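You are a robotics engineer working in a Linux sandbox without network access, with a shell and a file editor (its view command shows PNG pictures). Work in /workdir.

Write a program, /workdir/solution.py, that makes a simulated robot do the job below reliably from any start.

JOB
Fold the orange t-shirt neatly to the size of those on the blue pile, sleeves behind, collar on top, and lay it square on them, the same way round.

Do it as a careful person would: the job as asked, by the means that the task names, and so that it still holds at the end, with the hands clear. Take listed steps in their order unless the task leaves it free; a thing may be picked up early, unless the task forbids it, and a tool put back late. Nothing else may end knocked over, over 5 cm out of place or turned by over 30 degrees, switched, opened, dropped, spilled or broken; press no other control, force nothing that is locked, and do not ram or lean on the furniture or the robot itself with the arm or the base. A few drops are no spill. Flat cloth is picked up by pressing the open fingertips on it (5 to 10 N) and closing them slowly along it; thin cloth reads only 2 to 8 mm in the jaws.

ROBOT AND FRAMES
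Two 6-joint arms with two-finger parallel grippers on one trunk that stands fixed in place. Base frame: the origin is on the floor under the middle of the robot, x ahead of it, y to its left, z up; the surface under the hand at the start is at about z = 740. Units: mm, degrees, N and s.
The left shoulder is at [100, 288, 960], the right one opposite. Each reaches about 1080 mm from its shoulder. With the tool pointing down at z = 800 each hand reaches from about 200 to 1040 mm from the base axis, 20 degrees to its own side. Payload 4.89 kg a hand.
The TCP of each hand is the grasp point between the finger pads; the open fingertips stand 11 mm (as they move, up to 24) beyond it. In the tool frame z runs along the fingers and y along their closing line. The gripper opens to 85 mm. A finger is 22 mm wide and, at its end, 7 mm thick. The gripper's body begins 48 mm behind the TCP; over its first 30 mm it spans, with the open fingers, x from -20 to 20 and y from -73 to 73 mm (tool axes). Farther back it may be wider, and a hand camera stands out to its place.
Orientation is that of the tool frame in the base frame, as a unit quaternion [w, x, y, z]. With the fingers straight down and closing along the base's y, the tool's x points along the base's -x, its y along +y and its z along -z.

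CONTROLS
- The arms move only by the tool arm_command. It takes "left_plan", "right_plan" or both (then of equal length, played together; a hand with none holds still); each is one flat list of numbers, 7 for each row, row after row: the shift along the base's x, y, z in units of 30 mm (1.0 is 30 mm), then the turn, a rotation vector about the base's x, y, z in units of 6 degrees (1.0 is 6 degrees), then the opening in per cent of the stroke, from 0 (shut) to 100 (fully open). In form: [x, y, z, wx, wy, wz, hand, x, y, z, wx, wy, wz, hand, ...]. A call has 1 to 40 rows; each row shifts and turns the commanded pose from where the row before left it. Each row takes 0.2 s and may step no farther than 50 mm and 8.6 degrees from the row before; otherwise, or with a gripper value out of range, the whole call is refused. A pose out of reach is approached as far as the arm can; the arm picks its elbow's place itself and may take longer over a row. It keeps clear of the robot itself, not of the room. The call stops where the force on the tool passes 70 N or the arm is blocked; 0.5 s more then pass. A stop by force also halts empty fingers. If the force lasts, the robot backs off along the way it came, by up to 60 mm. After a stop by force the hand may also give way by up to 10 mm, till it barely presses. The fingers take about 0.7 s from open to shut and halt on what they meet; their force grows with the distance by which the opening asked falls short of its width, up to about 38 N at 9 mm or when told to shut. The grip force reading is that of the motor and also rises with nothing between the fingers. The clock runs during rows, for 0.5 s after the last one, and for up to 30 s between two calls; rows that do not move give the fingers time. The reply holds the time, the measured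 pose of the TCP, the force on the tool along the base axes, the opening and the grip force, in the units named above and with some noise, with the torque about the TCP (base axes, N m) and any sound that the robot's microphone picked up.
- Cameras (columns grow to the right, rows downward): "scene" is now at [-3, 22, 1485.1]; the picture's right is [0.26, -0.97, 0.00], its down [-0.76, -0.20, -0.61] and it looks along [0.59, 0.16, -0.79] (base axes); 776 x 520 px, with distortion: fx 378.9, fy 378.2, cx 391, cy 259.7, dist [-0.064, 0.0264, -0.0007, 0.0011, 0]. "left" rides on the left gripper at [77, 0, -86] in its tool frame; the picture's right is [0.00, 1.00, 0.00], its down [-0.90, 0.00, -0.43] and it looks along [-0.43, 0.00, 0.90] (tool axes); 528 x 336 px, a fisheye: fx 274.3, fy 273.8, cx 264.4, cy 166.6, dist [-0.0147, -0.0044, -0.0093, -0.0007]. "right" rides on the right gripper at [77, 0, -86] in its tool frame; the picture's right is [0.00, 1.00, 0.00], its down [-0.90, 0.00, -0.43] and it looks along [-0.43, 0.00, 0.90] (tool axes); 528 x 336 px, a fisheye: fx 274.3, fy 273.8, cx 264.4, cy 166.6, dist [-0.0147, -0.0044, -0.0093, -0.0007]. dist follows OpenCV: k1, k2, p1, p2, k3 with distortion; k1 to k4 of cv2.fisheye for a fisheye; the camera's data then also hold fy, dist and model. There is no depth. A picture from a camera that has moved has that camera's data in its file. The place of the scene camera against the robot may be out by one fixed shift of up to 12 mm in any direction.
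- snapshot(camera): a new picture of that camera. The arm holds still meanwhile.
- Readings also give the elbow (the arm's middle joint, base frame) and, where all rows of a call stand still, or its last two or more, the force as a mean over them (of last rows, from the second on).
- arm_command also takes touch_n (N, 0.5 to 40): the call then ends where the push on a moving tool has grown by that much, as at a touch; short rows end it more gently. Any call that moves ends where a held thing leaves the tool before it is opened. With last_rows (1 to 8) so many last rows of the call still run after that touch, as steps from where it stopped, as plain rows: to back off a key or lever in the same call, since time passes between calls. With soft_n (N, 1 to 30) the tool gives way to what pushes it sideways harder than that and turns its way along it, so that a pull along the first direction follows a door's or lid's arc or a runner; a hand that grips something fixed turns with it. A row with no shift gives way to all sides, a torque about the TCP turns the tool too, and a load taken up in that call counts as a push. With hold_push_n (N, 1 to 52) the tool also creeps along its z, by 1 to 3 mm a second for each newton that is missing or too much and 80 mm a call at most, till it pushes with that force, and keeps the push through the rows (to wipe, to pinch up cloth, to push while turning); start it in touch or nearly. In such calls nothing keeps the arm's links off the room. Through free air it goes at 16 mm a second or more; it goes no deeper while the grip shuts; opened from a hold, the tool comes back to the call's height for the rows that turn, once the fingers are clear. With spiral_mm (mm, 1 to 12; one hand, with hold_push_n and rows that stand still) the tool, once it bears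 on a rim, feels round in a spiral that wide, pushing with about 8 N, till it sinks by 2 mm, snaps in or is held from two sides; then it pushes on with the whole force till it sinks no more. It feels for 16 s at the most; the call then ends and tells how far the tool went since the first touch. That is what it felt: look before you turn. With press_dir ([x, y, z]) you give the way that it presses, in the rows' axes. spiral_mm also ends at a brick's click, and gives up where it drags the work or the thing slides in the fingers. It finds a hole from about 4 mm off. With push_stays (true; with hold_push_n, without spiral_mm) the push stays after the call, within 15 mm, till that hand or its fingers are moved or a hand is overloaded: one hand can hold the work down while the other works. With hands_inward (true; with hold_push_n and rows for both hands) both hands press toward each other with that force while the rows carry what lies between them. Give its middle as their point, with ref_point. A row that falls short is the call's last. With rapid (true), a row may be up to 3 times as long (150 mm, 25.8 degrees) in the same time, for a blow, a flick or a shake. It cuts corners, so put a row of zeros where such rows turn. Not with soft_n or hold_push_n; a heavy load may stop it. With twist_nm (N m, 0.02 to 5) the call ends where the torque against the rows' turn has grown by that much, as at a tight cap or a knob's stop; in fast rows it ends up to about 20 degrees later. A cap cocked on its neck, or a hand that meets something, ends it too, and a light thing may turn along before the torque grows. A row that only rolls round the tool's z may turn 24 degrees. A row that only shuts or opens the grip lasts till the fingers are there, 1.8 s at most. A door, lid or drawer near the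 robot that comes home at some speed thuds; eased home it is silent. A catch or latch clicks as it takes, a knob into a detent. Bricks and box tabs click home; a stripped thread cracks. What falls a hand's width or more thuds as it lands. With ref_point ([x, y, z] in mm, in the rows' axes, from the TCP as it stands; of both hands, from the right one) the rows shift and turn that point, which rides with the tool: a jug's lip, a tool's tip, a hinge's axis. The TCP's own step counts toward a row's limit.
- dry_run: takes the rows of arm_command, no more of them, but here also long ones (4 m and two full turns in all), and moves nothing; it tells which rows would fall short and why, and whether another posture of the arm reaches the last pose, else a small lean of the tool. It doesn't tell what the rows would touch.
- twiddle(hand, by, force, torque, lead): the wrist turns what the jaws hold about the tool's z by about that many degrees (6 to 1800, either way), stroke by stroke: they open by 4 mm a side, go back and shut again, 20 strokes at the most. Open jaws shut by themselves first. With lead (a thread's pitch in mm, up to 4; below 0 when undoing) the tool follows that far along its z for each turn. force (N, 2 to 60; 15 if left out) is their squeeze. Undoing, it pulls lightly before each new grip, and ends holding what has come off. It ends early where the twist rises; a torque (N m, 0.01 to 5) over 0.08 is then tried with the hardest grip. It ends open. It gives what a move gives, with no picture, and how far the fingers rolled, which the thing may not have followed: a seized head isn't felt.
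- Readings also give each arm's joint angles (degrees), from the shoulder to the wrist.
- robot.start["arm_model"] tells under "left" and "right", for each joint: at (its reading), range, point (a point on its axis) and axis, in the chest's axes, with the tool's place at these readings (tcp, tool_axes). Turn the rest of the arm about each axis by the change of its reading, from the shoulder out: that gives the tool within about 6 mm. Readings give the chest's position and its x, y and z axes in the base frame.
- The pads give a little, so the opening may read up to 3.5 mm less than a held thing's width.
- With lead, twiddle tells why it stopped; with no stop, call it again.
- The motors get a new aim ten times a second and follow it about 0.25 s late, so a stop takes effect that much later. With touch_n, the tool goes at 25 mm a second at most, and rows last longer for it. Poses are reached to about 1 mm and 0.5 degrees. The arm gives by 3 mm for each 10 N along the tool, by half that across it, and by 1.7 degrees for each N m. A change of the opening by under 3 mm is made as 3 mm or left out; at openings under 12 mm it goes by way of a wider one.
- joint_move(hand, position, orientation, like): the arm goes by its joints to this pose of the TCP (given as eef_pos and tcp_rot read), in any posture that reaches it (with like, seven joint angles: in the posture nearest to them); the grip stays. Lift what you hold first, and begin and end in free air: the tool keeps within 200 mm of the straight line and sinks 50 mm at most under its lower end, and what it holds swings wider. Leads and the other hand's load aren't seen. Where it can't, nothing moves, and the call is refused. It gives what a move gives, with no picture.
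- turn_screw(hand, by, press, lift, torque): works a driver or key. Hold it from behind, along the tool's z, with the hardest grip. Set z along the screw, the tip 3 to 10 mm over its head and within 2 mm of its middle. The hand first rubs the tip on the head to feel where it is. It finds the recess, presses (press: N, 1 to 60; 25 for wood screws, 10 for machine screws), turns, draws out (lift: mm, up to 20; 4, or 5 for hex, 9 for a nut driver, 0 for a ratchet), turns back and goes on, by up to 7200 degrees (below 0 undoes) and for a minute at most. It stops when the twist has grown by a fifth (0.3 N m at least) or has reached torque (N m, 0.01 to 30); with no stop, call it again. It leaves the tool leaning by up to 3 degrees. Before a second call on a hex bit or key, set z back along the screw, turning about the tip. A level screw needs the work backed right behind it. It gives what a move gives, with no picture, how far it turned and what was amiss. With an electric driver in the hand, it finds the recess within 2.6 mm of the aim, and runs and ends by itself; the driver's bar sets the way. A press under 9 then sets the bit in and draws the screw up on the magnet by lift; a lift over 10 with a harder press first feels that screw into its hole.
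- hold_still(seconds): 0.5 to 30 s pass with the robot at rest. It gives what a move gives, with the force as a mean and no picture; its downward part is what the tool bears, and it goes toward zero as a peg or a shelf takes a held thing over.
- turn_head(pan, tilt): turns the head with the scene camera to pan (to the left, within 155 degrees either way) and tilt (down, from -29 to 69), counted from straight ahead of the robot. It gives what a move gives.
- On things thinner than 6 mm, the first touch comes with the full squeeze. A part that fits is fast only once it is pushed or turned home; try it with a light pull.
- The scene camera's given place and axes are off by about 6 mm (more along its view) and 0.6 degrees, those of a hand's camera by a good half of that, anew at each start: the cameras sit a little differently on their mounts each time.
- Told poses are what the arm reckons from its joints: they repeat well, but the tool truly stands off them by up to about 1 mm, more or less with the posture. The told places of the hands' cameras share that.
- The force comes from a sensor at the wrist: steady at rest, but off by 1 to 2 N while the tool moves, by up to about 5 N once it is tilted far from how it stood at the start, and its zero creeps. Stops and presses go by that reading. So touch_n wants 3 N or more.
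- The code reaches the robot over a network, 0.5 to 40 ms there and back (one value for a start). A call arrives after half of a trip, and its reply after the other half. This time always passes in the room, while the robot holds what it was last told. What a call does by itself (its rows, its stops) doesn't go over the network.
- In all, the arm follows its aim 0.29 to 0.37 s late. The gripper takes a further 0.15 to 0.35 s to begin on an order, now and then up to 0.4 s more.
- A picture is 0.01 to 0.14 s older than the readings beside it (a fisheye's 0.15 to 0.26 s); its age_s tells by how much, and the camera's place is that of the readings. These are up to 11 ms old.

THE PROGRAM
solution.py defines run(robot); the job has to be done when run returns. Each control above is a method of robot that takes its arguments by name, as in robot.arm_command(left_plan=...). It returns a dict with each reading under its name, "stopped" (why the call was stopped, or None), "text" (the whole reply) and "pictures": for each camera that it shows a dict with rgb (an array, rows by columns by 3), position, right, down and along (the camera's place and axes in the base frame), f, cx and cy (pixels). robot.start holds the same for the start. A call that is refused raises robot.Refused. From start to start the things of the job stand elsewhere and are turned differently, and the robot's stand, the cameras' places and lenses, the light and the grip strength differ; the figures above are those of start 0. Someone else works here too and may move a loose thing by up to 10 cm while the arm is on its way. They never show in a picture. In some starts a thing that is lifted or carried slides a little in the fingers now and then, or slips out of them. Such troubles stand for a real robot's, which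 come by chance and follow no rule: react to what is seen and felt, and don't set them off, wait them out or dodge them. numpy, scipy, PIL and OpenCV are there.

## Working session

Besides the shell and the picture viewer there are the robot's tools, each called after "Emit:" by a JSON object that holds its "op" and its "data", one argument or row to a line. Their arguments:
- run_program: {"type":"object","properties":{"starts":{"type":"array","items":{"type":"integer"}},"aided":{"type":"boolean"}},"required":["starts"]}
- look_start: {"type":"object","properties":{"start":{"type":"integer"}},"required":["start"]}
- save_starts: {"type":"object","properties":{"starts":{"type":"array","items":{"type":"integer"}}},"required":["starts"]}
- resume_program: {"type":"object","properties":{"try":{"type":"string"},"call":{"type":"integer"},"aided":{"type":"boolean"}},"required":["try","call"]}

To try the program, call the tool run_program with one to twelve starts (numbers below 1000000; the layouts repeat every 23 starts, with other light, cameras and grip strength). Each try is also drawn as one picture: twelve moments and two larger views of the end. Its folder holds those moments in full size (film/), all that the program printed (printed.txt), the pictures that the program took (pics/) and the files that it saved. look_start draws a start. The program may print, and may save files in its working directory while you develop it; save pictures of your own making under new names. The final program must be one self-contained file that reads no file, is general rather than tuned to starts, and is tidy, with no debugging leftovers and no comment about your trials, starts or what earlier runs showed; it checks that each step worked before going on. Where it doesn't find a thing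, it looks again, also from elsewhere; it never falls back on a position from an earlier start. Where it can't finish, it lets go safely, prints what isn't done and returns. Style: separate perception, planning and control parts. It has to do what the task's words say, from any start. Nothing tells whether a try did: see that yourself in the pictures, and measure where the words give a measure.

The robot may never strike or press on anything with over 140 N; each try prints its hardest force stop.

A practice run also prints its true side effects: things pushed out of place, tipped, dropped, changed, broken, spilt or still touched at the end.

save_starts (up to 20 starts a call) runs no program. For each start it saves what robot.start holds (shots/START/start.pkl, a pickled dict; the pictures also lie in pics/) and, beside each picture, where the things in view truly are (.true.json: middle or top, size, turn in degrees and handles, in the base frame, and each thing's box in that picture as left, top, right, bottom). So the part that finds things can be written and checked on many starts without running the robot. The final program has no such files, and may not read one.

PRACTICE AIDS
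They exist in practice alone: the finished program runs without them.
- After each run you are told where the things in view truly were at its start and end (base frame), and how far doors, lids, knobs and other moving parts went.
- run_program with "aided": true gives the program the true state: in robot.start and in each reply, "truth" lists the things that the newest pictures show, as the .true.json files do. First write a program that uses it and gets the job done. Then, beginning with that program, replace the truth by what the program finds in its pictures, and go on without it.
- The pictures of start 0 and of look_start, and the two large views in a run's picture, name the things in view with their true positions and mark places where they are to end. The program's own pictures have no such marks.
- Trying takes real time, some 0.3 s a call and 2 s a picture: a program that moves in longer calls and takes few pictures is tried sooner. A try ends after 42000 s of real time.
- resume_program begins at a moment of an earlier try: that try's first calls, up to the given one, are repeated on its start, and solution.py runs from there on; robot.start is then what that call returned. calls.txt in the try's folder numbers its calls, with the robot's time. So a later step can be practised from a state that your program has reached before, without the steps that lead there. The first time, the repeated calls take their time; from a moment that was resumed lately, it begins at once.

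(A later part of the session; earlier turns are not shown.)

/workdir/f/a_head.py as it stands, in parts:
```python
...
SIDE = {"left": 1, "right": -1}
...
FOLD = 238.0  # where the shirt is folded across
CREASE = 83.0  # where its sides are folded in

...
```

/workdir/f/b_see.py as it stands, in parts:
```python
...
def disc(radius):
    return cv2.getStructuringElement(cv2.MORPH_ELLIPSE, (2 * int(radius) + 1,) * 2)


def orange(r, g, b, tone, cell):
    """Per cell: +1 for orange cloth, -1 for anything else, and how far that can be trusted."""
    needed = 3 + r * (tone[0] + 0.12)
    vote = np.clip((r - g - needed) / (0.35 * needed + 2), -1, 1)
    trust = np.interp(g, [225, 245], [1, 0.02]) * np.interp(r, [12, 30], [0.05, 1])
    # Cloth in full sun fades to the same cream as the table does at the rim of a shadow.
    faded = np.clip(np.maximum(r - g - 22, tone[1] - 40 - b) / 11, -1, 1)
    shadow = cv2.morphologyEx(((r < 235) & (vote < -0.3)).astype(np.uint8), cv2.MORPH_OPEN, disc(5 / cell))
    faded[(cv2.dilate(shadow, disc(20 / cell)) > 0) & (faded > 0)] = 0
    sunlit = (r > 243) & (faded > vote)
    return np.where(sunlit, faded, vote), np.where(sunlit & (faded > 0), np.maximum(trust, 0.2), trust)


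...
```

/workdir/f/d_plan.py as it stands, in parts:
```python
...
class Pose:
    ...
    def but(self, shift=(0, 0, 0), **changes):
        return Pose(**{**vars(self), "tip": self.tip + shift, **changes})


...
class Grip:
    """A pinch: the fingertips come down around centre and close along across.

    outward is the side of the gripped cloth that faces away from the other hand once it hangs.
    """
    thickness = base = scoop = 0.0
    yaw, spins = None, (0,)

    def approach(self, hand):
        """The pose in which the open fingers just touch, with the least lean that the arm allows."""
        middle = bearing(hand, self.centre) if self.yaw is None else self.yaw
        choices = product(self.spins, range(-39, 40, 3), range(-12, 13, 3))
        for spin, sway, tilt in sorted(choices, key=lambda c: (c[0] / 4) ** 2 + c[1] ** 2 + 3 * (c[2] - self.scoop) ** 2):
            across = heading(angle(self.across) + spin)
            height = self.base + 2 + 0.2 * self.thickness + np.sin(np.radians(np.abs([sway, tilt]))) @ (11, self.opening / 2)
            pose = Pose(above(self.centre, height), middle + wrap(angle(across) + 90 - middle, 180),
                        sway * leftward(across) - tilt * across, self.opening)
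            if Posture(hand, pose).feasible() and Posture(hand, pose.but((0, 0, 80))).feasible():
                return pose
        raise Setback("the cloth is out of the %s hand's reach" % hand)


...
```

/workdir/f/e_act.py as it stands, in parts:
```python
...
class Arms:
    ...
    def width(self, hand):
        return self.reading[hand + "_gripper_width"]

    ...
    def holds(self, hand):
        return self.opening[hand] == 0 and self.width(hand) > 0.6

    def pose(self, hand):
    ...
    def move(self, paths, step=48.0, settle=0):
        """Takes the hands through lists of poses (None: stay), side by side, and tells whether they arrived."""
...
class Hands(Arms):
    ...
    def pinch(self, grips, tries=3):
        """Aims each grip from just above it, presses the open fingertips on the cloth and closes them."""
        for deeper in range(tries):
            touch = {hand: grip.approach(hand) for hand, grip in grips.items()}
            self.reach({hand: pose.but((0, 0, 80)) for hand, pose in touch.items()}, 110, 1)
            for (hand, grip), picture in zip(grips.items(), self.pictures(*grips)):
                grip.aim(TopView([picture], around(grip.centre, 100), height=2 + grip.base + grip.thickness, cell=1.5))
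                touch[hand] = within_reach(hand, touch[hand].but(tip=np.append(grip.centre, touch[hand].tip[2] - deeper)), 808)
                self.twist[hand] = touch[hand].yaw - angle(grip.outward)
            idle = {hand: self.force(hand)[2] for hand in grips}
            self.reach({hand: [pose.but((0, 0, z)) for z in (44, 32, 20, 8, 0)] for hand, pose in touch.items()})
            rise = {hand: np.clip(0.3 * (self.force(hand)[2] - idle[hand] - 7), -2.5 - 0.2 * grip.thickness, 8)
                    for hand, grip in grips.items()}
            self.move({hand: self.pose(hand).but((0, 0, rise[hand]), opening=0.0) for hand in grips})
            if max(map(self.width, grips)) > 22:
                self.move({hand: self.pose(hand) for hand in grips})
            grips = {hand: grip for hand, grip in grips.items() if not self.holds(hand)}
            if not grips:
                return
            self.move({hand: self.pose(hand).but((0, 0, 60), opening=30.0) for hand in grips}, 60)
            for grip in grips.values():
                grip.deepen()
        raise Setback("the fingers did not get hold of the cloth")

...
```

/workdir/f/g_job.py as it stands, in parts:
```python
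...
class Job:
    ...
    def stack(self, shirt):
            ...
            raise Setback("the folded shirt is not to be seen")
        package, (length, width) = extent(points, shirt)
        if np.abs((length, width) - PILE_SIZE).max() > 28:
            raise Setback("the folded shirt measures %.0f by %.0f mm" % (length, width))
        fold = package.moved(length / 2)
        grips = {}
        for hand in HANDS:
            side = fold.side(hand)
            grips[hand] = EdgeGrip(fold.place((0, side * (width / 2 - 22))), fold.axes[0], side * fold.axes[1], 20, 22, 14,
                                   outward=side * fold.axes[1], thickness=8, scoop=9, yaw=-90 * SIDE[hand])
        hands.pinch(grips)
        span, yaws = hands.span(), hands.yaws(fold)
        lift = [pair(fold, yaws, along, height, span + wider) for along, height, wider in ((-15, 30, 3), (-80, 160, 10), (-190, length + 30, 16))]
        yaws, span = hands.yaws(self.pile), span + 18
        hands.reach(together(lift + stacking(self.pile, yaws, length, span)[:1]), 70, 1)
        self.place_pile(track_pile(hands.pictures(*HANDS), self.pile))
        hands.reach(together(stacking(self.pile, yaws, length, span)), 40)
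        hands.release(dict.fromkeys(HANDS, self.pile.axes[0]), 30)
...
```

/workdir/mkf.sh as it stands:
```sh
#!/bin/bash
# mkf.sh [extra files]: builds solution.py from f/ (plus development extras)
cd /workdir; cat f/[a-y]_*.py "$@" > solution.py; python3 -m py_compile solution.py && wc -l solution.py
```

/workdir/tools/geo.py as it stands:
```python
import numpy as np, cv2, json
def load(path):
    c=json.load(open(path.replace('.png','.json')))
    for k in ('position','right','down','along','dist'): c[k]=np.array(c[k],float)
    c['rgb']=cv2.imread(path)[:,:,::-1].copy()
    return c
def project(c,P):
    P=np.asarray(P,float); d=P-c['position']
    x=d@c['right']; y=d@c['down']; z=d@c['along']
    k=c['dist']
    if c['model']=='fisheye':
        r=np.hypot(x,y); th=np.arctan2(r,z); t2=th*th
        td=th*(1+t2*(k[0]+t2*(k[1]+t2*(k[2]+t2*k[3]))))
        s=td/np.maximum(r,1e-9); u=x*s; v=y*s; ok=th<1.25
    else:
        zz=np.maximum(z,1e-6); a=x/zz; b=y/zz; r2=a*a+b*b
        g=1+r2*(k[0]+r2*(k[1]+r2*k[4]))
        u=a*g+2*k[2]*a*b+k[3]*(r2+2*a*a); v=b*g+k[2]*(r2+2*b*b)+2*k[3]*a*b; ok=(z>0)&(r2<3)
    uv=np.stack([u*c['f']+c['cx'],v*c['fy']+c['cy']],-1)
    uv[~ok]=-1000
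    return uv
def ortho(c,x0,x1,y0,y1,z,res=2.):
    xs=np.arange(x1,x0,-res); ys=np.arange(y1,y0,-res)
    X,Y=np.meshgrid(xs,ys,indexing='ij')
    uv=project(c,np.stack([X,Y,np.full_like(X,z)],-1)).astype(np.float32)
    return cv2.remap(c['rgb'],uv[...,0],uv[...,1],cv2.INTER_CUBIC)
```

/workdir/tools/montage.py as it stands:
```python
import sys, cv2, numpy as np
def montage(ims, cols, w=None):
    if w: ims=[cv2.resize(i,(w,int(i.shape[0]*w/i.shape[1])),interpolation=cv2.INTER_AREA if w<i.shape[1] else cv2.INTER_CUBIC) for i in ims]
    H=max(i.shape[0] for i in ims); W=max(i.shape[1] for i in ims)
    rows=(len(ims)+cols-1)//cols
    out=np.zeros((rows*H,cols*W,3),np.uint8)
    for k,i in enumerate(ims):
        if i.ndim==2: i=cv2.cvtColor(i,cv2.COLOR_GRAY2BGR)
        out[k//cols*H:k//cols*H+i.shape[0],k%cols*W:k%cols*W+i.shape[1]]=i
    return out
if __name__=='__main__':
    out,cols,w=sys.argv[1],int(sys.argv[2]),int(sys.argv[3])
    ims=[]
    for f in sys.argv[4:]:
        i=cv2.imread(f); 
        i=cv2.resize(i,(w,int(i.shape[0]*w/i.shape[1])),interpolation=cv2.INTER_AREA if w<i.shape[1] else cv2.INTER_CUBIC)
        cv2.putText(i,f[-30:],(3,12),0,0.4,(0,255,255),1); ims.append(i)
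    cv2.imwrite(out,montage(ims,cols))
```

```bash
cd /workdir && ls runs/020_start8 runs/020_start8/pics && cat runs/020_start8/debug.txt | cut -c1-220 && cat runs/020_start8/printed.txt; cat tools/ev.py tools/show.py
```

```text
runs/020_start8:
calls.txt
debug.txt
film
film.png
log.pkl
pics
printed.txt
solution.py

runs/020_start8/pics:
058_left.json
058_left.png
059_right.json
059_right.png
064_left.json
064_left.png
065_right.json
065_right.png
067_left.json
067_left.png
068_right.json
068_right.png
080_left.json
080_left.png
088_left.json
088_left.png
090_right.json
090_right.png
091_left.json
091_left.png
093_left.json
093_left.png
094_right.json
094_right.png
100_left.json
100_left.png
101_right.json
101_right.png
106_left.json
106_left.png
      folding_place F(725,-84,180.0)
#1 fold_in_half/hang t62.5 W75  | [894,81,1248] y0 l39 F[1.8,-4.0,-0.8] w2.4 | [894,-249,1247] y-0 l30 F[-1.8,0.7,-0.2] w2.4
#2 fold_in_half t68.4 W162  | [526,80,895] y35 l20 F[-1.8,-0.7,0.7] w2.4 | [526,-248,895] y-35 l20 F[0.2,1.4,0.7] w2.4
      truth [[536,-256,891],[534,86,903],[631,163,747],[589,-327,750]] neck [716.0, -91.0, 742.0] top 912.0
      find_collar (F(731,-91,179.3),0.695)
#5 fold_in_half t71.7 W221  | [699,74,754] y-1 l0 F[-0.6,-1.0,1.0] w2.4 | [691,-254,754] y-1 l0 F[-0.2,0.3,1.0] w2.4
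#6 fold_in_half/release t74.0 W249  | [705,84,864] y-1 l0 F[-0.4,-0.8,0.0] w24.4 | [696,-265,864] y-1 l0 F[0.4,-0.5,0.4] w24.4
      seam_depth -0.00863
#7 take_cuffs/look t75.6 W253  | [637,47,1067] y0 l13 F[-0.8,0.2,-0.1] w85.2 | [637,-223,1067] y-0 l13 F[0.9,-0.5,0.2] w85.2
      truth [[701,-263,742],[709,82,752],[634,166,743],[592,-327,750]] neck [723.0, -93.0, 742.0] top 765.0
      find_halved (F(723,-96,178.3),0.5)
      find_cuff ([569.1,132.8],[-0.5,0.9])
      find_cuff ([555.6,-328.2],[-0.5,-0.8])
#10 take_cuffs/pinch t77.9 W260  | [573,125,822] y28 l0 F[0.1,-0.4,0.4] w31.6 | [560,-320,822] y-32 l0 F[0.5,0.6,0.8] w30.8
      aim [573.3,125.4] [0.0,0.0]
      aim [560.2,-321.0] [2.2,3.4]
#13 take_cuffs/pinch t79.6 W274  | [574,126,742] y29 l0 F[-0.3,-0.5,1.9] w31.6 | [563,-318,743] y-32 l0 F[0.4,-0.4,3.6] w30.8
#14 take_cuffs/pinch t81.2 W307  | [574,125,743] y29 l0 F[0.4,-2.1,5.4] w2.8 | [564,-317,743] y-32 l0 F[0.6,1.3,6.4] w2.4
#15 fold_sides t83.5 W359  | [574,125,743] y29 l0 F[-0.3,-2.3,6.0] w2.8 | [578,-62,753] y29 l0 F[0.2,-0.1,0.4] w2.4
#16 fold_sides/release t85.7 W413  | [574,125,743] y29 l0 F[-0.5,-1.4,6.1] w2.8 | [552,-17,863] y29 l0 F[0.2,-0.1,0.0] w24.4
#17 fold_sides t87.9 W464  | [574,125,743] y29 l0 F[-0.2,-1.3,6.8] w2.8 | [630,-393,1037] y0 l13 F[0.5,0.4,0.4] w85.2
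#18 fold_sides t90.1 W523  | [575,-112,760] y-32 l0 F[-0.7,0.2,1.3] w2.8 | [630,-393,1037] y0 l13 F[0.7,0.1,0.3] w85.2
#19 fold_sides/release t92.4 W572  | [547,-156,869] y-32 l0 F[0.0,-0.5,0.0] w24.0 | [630,-393,1037] y0 l13 F[0.5,0.0,0.4] w85.2
#20 measure_pile/look t94.5 W585  | [807,316,1041] y-0 l9 F[-0.7,-0.8,0.4] w84.8 | [630,-392,1037] y0 l13 F[0.5,-0.1,0.8] w85.2
      truth [[690,-134,750],[698,-42,754],[590,-135,787],[549,-70,751]] neck [712.0, -106.0, 742.0] top 787.0
      measure_pile F(791,313,-2.1)
      stacking_place F(691,317,-2.1)
#22 stack/slide_pile t97.0 W592  | [952,308,894] y-2 l6 F[0.4,-1.1,0.6] w84.8 | [520,-449,1060] y-0 l0 F[0.1,0.5,0.7] w85.2
#23 stack/slide_pile t100.0 W598  | [952,308,734] y-2 l0 F[-0.5,-0.8,0.6] w84.8 | [520,-450,1060] y-0 l0 F[0.3,0.0,1.0] w85.2
#24 stack/slide_pile t103.1 W610  | [823,312,737] y-2 l21 F[-0.7,0.5,0.3] w84.8 | [520,-450,1060] y-0 l0 F[0.2,0.1,0.8] w85.2
#25 stack/slide_pile t104.5 W613  | [863,311,897] y-2 l12 F[-1.7,-0.5,-0.4] w84.8 | [520,-450,1060] y0 l0 F[0.1,0.3,0.3] w85.2
#26 measure_pile/look t105.8 W615  | [726,317,1036] y0 l13 F[-1.4,0.1,0.4] w84.8 | [520,-450,1060] y0 l0 F[0.0,-0.1,0.5] w85.2
      measure_pile F(699,311,0.5)
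#28 stack t107.5 W621  | [735,310,1036] y0 l13 F[-1.7,0.2,-0.4] w84.8 | [628,-92,1037] y0 l13 F[0.3,-0.4,0.2] w85.2
      extent (F(587,-101,178.3),[243.1,197.2])
#31 stack/pinch t109.8 W628  | [471,-20,826] y-92 l9 F[0.3,-0.5,0.4] w36.0 | [467,-175,827] y88 l9 F[-0.4,0.3,0.6] w36.4
      aim [471.5,-20.6] [1.9,-4.1]
      aim [467.0,-173.8] [0.0,0.0]
#34 stack/pinch t111.5 W651  | [473,-25,747] y-92 l9 F[-0.2,-0.4,1.3] w36.4 | [468,-174,747] y88 l9 F[-0.9,-0.3,3.3] w36.4
#35 stack/pinch t113.0 W711  | [474,-25,747] y-92 l9 F[0.4,-1.0,6.0] w1.2 | [469,-173,749] y88 l10 F[0.9,-0.9,10.4] w3.2
#36 stack t117.6 W799  | [545,392,1047] y-89 l0 F[-0.6,-0.9,0.1] w0.8 | [546,225,1046] y90 l0 F[0.0,-0.3,0.0] w2.8
      truth [[559,255,818],[559,348,816],[607,357,878],[553,307,923]] neck [543.0, 291.0, 802.0] top 1056.0
      truth [[559,255,818],[559,348,816],[606,357,878],[552,307,923]] neck [543.0, 291.0, 802.0] top 1056.0
#39 stack t121.0 W884  | [806,394,791] y-89 l0 F[-1.3,-0.3,1.7] w0.8 | [808,228,793] y91 l24 F[-4.6,0.3,5.2] w2.8
#40 stack/release t125.5 W943  | [849,395,901] y-89 l0 F[-0.3,0.2,0.2] w24.0 | [850,230,901] y91 l36 F[-1.8,0.8,1.7] w23.6
#41 inspect t129.0 W949  | [734,311,1076] y-0 l13 F[-1.2,0.2,0.0] w85.2 | [520,-450,1060] y0 l0 F[-0.3,0.3,0.6] w23.6
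      truth [[601,251,791],[580,328,792],[686,357,783],[709,302,787]] neck [576.0, 276.0, 798.0] top 819.0
      extent (F(698,299,0.5),[244.2,210.4])
>>> The shirt measures 244 by 210 mm and lies within 14 mm of the pile's edges.
#43 leave/slide_pile t130.6 W952  | [537,310,897] y1 l21 F[0.4,-1.4,-0.1] w85.2 | [520,-449,1060] y-0 l0 F[0.1,0.1,0.6] w23.6
#44 leave/slide_pile t132.7 W955  | [539,309,738] y0 l21 F[1.0,-1.5,-0.1] w85.2 | [520,-450,1060] y-0 l0 F[0.1,-0.1,0.7] w23.6
#45 leave/slide_pile t135.8 W986  | [659,310,740] y1 l21 F[-4.6,-1.3,6.8] w86.4 | [520,-450,1060] y-0 l0 F[0.2,-0.1,0.9] w23.6
#46 leave/slide_pile t137.4 W990  | [620,310,897] y1 l21 F[1.0,-1.0,0.1] w85.2 | [520,-450,1060] y-0 l0 F[0.0,-0.2,0.7] w23.6
#47 leave t138.7 W992  | [520,450,1060] y-0 l0 F[0.1,-0.4,-0.2] w85.2 | [520,-450,1060] y0 l0 F[-0.2,0.3,0.4] w23.6
#42 The shirt measures 244 by 210 mm and lies within 14 mm of the pile's edges.
import sys,glob,numpy as np,cv2,pickle,os
sys.path.insert(0,'/workdir/tools')
from rec import bodies,run_pics,draw,start_pics
from surv import surveys,truth,mosaic
from montage import montage
from geo import load
np.set_printoptions(precision=2,suppress=True,linewidth=200)
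def final():
    G={}; exec(''.join(open(f).read() for f in sorted(glob.glob('/workdir/f/[a-y]_*.py'))),G)
    if 'Posture' not in G: exec(open('/workdir/src/p2_kin.py').read(),G)
    return G
def save(ims,cols,name='a'): cv2.imwrite(f'/workdir/view/{name}.png',montage(ims,cols))
"""show.py run pic... [-c cols] [-w width]: montage of a run's pictures by call number"""
import sys,glob; sys.path.insert(0,'/workdir/tools')
from ev import *
a=sys.argv[1:]; cols=int(a.pop(a.index('-c')+1)) if '-c' in a else 3; w=int(a.pop(a.index('-w')+1)) if '-w' in a else 528
a=[x for x in a if x[0]!='-']; ims=[]
for x in a:
    if '_' in x and 'start' in x: run=x; continue
    f=glob.glob(f'/workdir/runs/{run}/pics/{int(x):03d}_*.png')[0]; im=cv2.imread(f); im=cv2.resize(im,(w,w*336//528),interpolation=cv2.INTER_CUBIC)
    cv2.putText(im,run+' '+os.path.basename(f)[:-4],(4,14),0,.5,(255,0,0)); ims.append(im)
save(ims,cols)
```

```bash
cd /workdir && python3 tools/show.py 020_start8 58 59 64 65 90 91 93 94 100 101 106 -c 3
```

```text
(no output)
```

View /workdir/view/a.png

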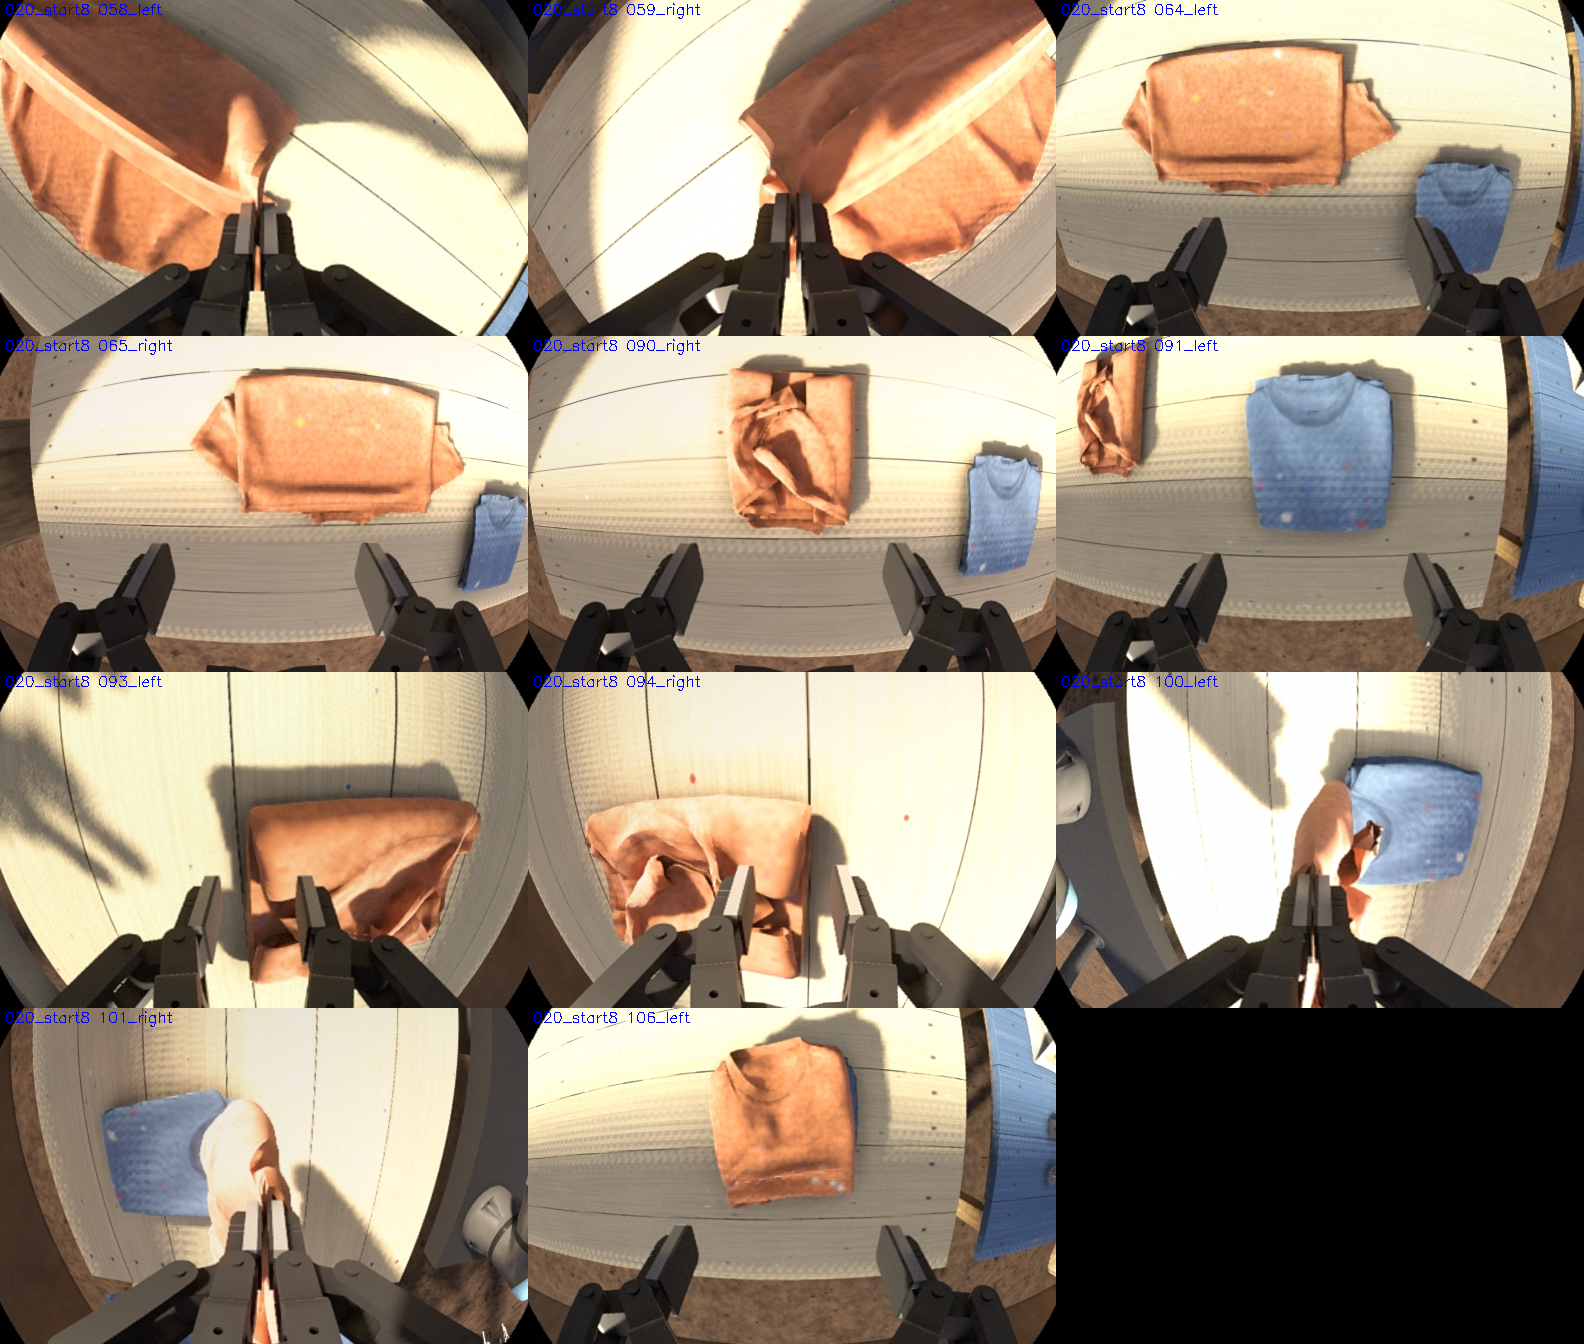

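```bash
cd /workdir && for r in 016_start13 018_start13 019_start8 017_start8 015_start5; do echo == $r; grep -n "stack" runs/$r/debug.txt | cut -c1-200; cat runs/$r/printed.txt | tail -3; done; grep -n -i "width\|opening" runs/012_start5/printed.txt | tail; tail -25 runs/012_start5/calls.txt | cut -c1-200
```

```text
== 016_start13
74:      stacking_place F(718,-294,176.4)
75:#68 stack/slide_pile t98.3 W2078  | [520,450,1060] y0 l0 F[-0.5,-0.6,-0.5] w85.3 | [706,-479,897] y-93 l21 F[1.0,-0.7,-0.9] w85.3
76:#69 stack/slide_pile t100.3 W2084  | [520,450,1060] y0 l0 F[-0.1,-0.5,-0.4] w85.3 | [706,-480,738] y-94 l21 F[0.5,-0.5,-0.9] w85.3
77:#70 stack/slide_pile t102.4 W2092  | [520,450,1060] y0 l0 F[-0.3,-0.6,-0.5] w85.3 | [710,-410,738] y-94 l21 F[0.7,-2.9,1.2] w85.3
78:#71 stack/slide_pile t103.9 W2096  | [520,450,1060] y0 l0 F[0.5,-0.8,-0.1] w85.3 | [708,-450,897] y-94 l21 F[0.6,-0.8,-1.6] w85.3
81:#74 stack t108.7 W2109  | [643,66,1036] y-0 l13 F[-0.6,-0.3,0.2] w85.3 | [748,-305,1036] y0 l13 F[-0.7,-0.3,0.8] w85.3
83:#77 stack/pinch t111.0 W2117  | [723,145,826] y-96 l9 F[-0.3,-0.3,-0.4] w36.7 | [702,-35,826] y84 l9 F[-0.6,-0.4,0.7] w36.4
86:#80 stack/pinch t112.9 W2152  | [718,140,747] y-96 l9 F[-0.7,-0.1,2.1] w36.7 | [706,-35,747] y84 l9 F[-0.5,0.1,2.2] w36.4
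87:#81 stack/pinch t114.4 W2204  | [718,140,750] y-96 l9 F[-2.7,-0.1,9.0] w4.3 | [705,-34,748] y84 l9 F[-2.2,0.0,7.8] w2.9
88:#82 stack t118.3 W2315  | [863,-209,1043] y-90 l45 F[1.7,-0.8,-0.6] w3.6 | [865,-401,1044] y90 l0 F[0.1,1.0,-0.4] w2.5
91:#85 stack t122.0 W2419  | [606,-210,795] y-89 l1 F[3.9,-1.7,6.4] w3.6 | [606,-402,792] y90 l0 F[1.2,-0.1,3.3] w2.5
92:#86 stack/release t126.2 W2508  | [562,-210,901] y-90 l0 F[0.0,-0.7,-0.3] w24.5 | [563,-402,901] y90 l0 F[-0.2,-0.6,0.1] w23.8
#88 The shirt measures 229 by 233 mm and lies within 14 mm of the pile's edges.
== 018_start13
#23 fast [37.0,22.3] ['[143.0,-150.7]1.0', '[149.0,272.3]7.0'] 0.64
#28 lowdrag [22.0,24.3] ['[139.0,-179.7]1.0', '[178.0,210.3]1.0'] 0.65
#33 steep [22.0,24.3] ['[127.0,-151.7]1.0', '[175.0,172.3]1.0'] 0.63
== 019_start8
#22 Setback the halved shirt does not lie flat
== 017_start8
#23 fast [20.0,10.1] ['[125.0,-155.9]1.0', '[158.0,212.1]10.0'] 0.64
#28 lowdrag [10.0,12.1] ['[121.0,-159.9]1.0', '[149.0,184.1]10.0'] 0.66
#33 steep [14.0,14.1] ['[120.0,-155.9]1.0', '[153.0,190.1]8.0'] 0.66
== 015_start5
     truth [[480,308,946],[450,147,839],[433,-19,1184],[441,437,1184]] neck [418.0, 234.0, 1060.0] top 1208.0
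#6 run t56.6 W549  | [699,435,1240] F[-0.2,-1.0,-0.8] w4.8 | [667,-15,1232] F[-0.2,1.3,-0.2] w2.4
     truth [[739,311,1003],[694,151,895],[670,-19,1235],[710,437,1243]] neck [675.0, 236.0, 1117.0] top 1267.0
102 111.8 s arm_command
103 111.9 s snapshot
104 111.9 s snapshot
105 112.0 s snapshot
106 115.1 s arm_command
107 115.2 s snapshot
108 115.2 s snapshot
109 115.2 s snapshot
110 118.2 s arm_command
111 120.0 s arm_command
112 121.9 s arm_command
113 121.9 s snapshot
114 122.0 s snapshot
115 124.9 s arm_command
116 125.0 s snapshot
117 126.1 s arm_command
118 127.4 s arm_command
119 129.0 s arm_command
120 129.0 s snapshot
121 132.2 s arm_command
122 132.2 s snapshot
123 133.8 s arm_command
124 135.3 s arm_command
125 135.4 s snapshot
126 135.4 s snapshotgrep: runs/015_start5/debug.txt: No such file or directory
```

```bash
cd /workdir && cp -r f old/f_1220 && python3 - <<'E'
import re
def sub(f,a,b):
    s=open(f).read(); assert s.count(a)==1,(f,a,s.count(a)); open(f,'w').write(s.replace(a,b))
sub('f/b_see.py',"""    faded[(cv2.dilate(shadow, disc(20 / cell)) > 0) & (faded > 0)] = 0
""","""    faded = np.where(cv2.dilate(shadow, disc(20 / cell)) > 0, np.minimum(faded, np.maximum(r - g - 42, 0) / 11), faded)
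""")
sub('f/d_plan.py',"""    thickness = base = scoop = 0.0
    yaw, spins = None, (0,)
""","""    thickness = base = scoop = 0.0
    yaw, spins = None, (0,)
    press, least = 7.0, 0.0  # the force on the cloth (N), and the least that the jaws should then read
""")
sub('f/e_act.py',"""idle[hand] - 7), -2.5 - 0.2 * grip.thickness, 8)""","""idle[hand] - grip.press), -2.5 - 0.2 * grip.thickness, 8)""")
sub('f/e_act.py',"""            grips = {hand: grip for hand, grip in grips.items() if not self.holds(hand)}
""","""            grips = {hand: grip for hand, grip in grips.items()
                     if not self.holds(hand) or (self.width(hand) < grip.least and deeper < tries - 1)}
""")
sub('f/g_job.py',"""fold.axes[0], side * fold.axes[1], 20, 22, 14,
                                   outward=side * fold.axes[1], thickness=8, scoop=9, yaw=-90 * SIDE[hand])""",
"""fold.axes[0], side * fold.axes[1], 20, 24, 11,
                                   outward=side * fold.axes[1], thickness=8, scoop=9, yaw=-90 * SIDE[hand], press=10, least=2.2)""")
sub('f/a_head.py',"CREASE = 83.0","CREASE = 85.0")
E
cat /tmp/c2.py; nproc
```

```text
import sys; sys.path.insert(0,'/workdir/tools')
from ev import *
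G=final(); ims=[]
for n,p in surveys(G).items():
    sh,pl=truth(p); c=np.array(sh['centre'][:2]); k=3 if c[1]>pl['centre'][1] else 4; t=G['find_table'](p[:3])
    c0=G['TopView'](p[:3],t,t,height=15,cell=4).blob().mean(0)
    v=G['TopView']([p[k]]+p[:2],G['around'](c,190),t,height=6); pts=v.blob(); m=pts.mean(0); free=np.array([0,1 if k==3 else -1])
    far=pts[np.argmax(np.linalg.norm(pts-m,axis=1)+.25*(pts-m)@free)]; print(n,(c0-c).round(),len(pts)*4,(far-sh['own_corners'][3][:2]).round(),end=' | ')
    ims+= [draw(v,layer=0,label=str(n)),draw(v,pts=[far])]
save(ims,8)
2
```

```bash
cd /workdir && python3 - <<'E'
def sub(f,a,b):
    s=open(f).read(); assert s.count(a)==1,(f,a,s.count(a)); open(f,'w').write(s.replace(a,b))
sub('f/e_act.py',"""            self.move({hand: self.pose(hand).but((0, 0, 60), opening=30.0) for hand in grips}, 60)
""","""            self.move({hand: [self.pose(hand).but(opening=30.0), self.pose(hand).but((0, 0, 60))] for hand in grips}, 60)
""")
E
python3 /tmp/c2.py; ./mkf.sh; EASY=1 python3 tools/mock.py 4 | tail -5
```

```text
0 [-1. -8.] 32620 [-31.  12.] | 1 [-7.  1.] 31892 [-35.  10.] | 2 [4. 2.] 31084 [-18.  15.] | 3 [-6. -2.] 31320 [-36.  10.] | 4 [ 6. -0.] 33316 [-28.   9.] | 5 [-6.  4.] 32936 [-33.  21.] | 6 [-2.  7.] 33660 [-29.  27.] | 7 [14.  0.] 30900 [ 45. -21.] | 8 [18. -8.] 32408 [ 35. -18.] | 9 [16. -1.] 31048 [-25.  16.] | 10 [ -3. -10.] 30264 [ 30. -25.] | 11 [-2.  3.] 30964 [-29.  21.] | 12 [-1. 11.] 32556 [-19.  31.] | 13 [-0.  8.] 31680 [-30.  18.] | 14 [-6.  6.] 33452 [-34.  20.] | 15 [ 6. -3.] 31588 [72. 43.] | 16 [-5.  2.] 32088 [-35.  10.] | 17 [-1.  6.] 32244 [-32.  24.] | 18 [ 8. -1.] 33260 [ 39. -15.] | 19 [ 6. -2.] 33100 [-17.  23.] | 20 [-8. -5.] 26936 [ 31. -21.] | 22 [ 1. -3.] 32812 [-24.  24.] | 1190 solution.py
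The shirt measures 244 by 215 mm and lies within 0 mm of the pile's edges.
END 4 t136 awake82 pics29 along -114.0 75.0 across -154.0 96.0 neck [ -55. -103.] issues 0 pile moved [-1. -2.]
```

View /workdir/view/a.png

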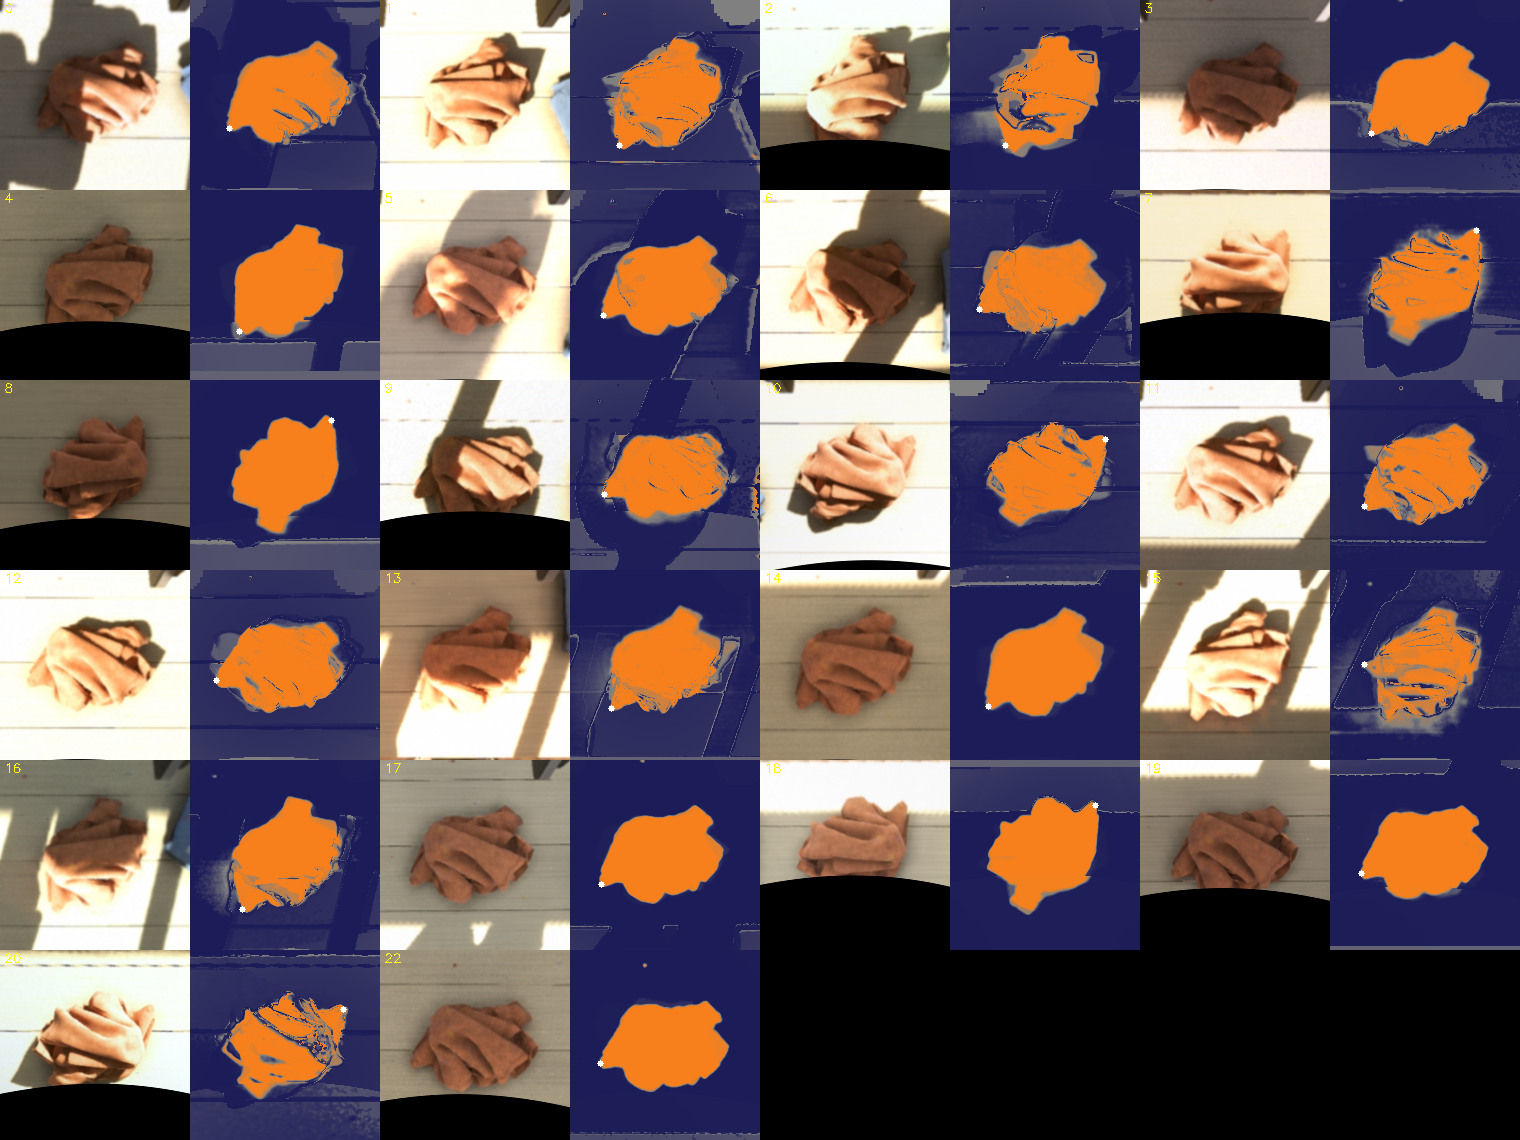

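```bash
cd /workdir && ./mkf.sh f/z_debug.py
```

```text
1247 solution.py
```

Emit:
{"op": "run_program", "data": {
  "starts": [27,30],
  "aided": true
}}

```text
start 27: the program ran to its end; ended at 195 s after 130 calls; force stops 0; side effects: none; picture: runs/021_start27/film.png
truly, at the start (base frame, mm): orange t-shirt middle [778.0, -47.0, 770.0], its own corners (two of the hem, then the upper outer ends) [[699.0, -37.0, 742.0], [771.0, -77.0, 745.0], [777.0, -134.0, 741.0], [712.0, 34.0, 741.0]], the middle of its top edge [880.0, -59.0, 749.0], 18% lying open; folded t-shirt middle [853.0, -417.0, 771.0], turned -111.0 degrees; folded t-shirt middle [848.0, -421.0, 750.0], turned -114.0 degrees
truly, at the end (base frame, mm): orange t-shirt middle [735.0, 94.0, 754.0], its own corners (two of the hem, then the upper outer ends) [[705.0, -12.0, 775.0], [780.0, -128.0, 742.0], [701.0, -76.0, 741.0], [718.0, 328.0, 759.0]], the middle of its top edge [719.0, 166.0, 742.0], 38% lying open
#50 Setback: the shirt's collar does not lie flat.
#99 Setback: the shirt's collar does not lie flat.
#126 Setback: the shirt did not open out.
#129 Not done: the shirt does not lie folded on the pile.

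start 30: the program ran to its end; ended at 107 s after 63 calls; force stops 0; side effects: none; picture: runs/021_start30/film.png
truly, at the start (base frame, mm): orange t-shirt middle [820.0, -34.0, 770.0], its own corners (two of the hem, then the upper outer ends) [[899.0, -47.0, 742.0], [828.0, -4.0, 745.0], [823.0, 52.0, 741.0], [883.0, -117.0, 741.0]], the middle of its top edge [719.0, -19.0, 749.0], 18% lying open; folded t-shirt middle [719.0, 351.0, 771.0], turned 89.0 degrees; folded t-shirt middle [722.0, 361.0, 750.0], turned 86.0 degrees
truly, at the end (base frame, mm): orange t-shirt middle [579.0, -88.0, 756.0], its own corners (two of the hem, then the upper outer ends) [[564.0, -390.0, 752.0], [543.0, -188.0, 741.0], [544.0, 91.0, 746.0], [623.0, -70.0, 741.0]], the middle of its top edge [596.0, 46.0, 742.0], 31% lying open; folded t-shirt middle [719.0, 351.0, 771.0], turned 89.0 degrees; folded t-shirt middle [722.0, 361.0, 750.0], turned 86.0 degrees
#21 Setback: the cloth slipped out of the left hand.
#30 Setback: the cloth slipped out of the right hand.
#59 Setback: the shirt did not open out.
#62 Not done: the shirt does not lie folded on the pile.
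```

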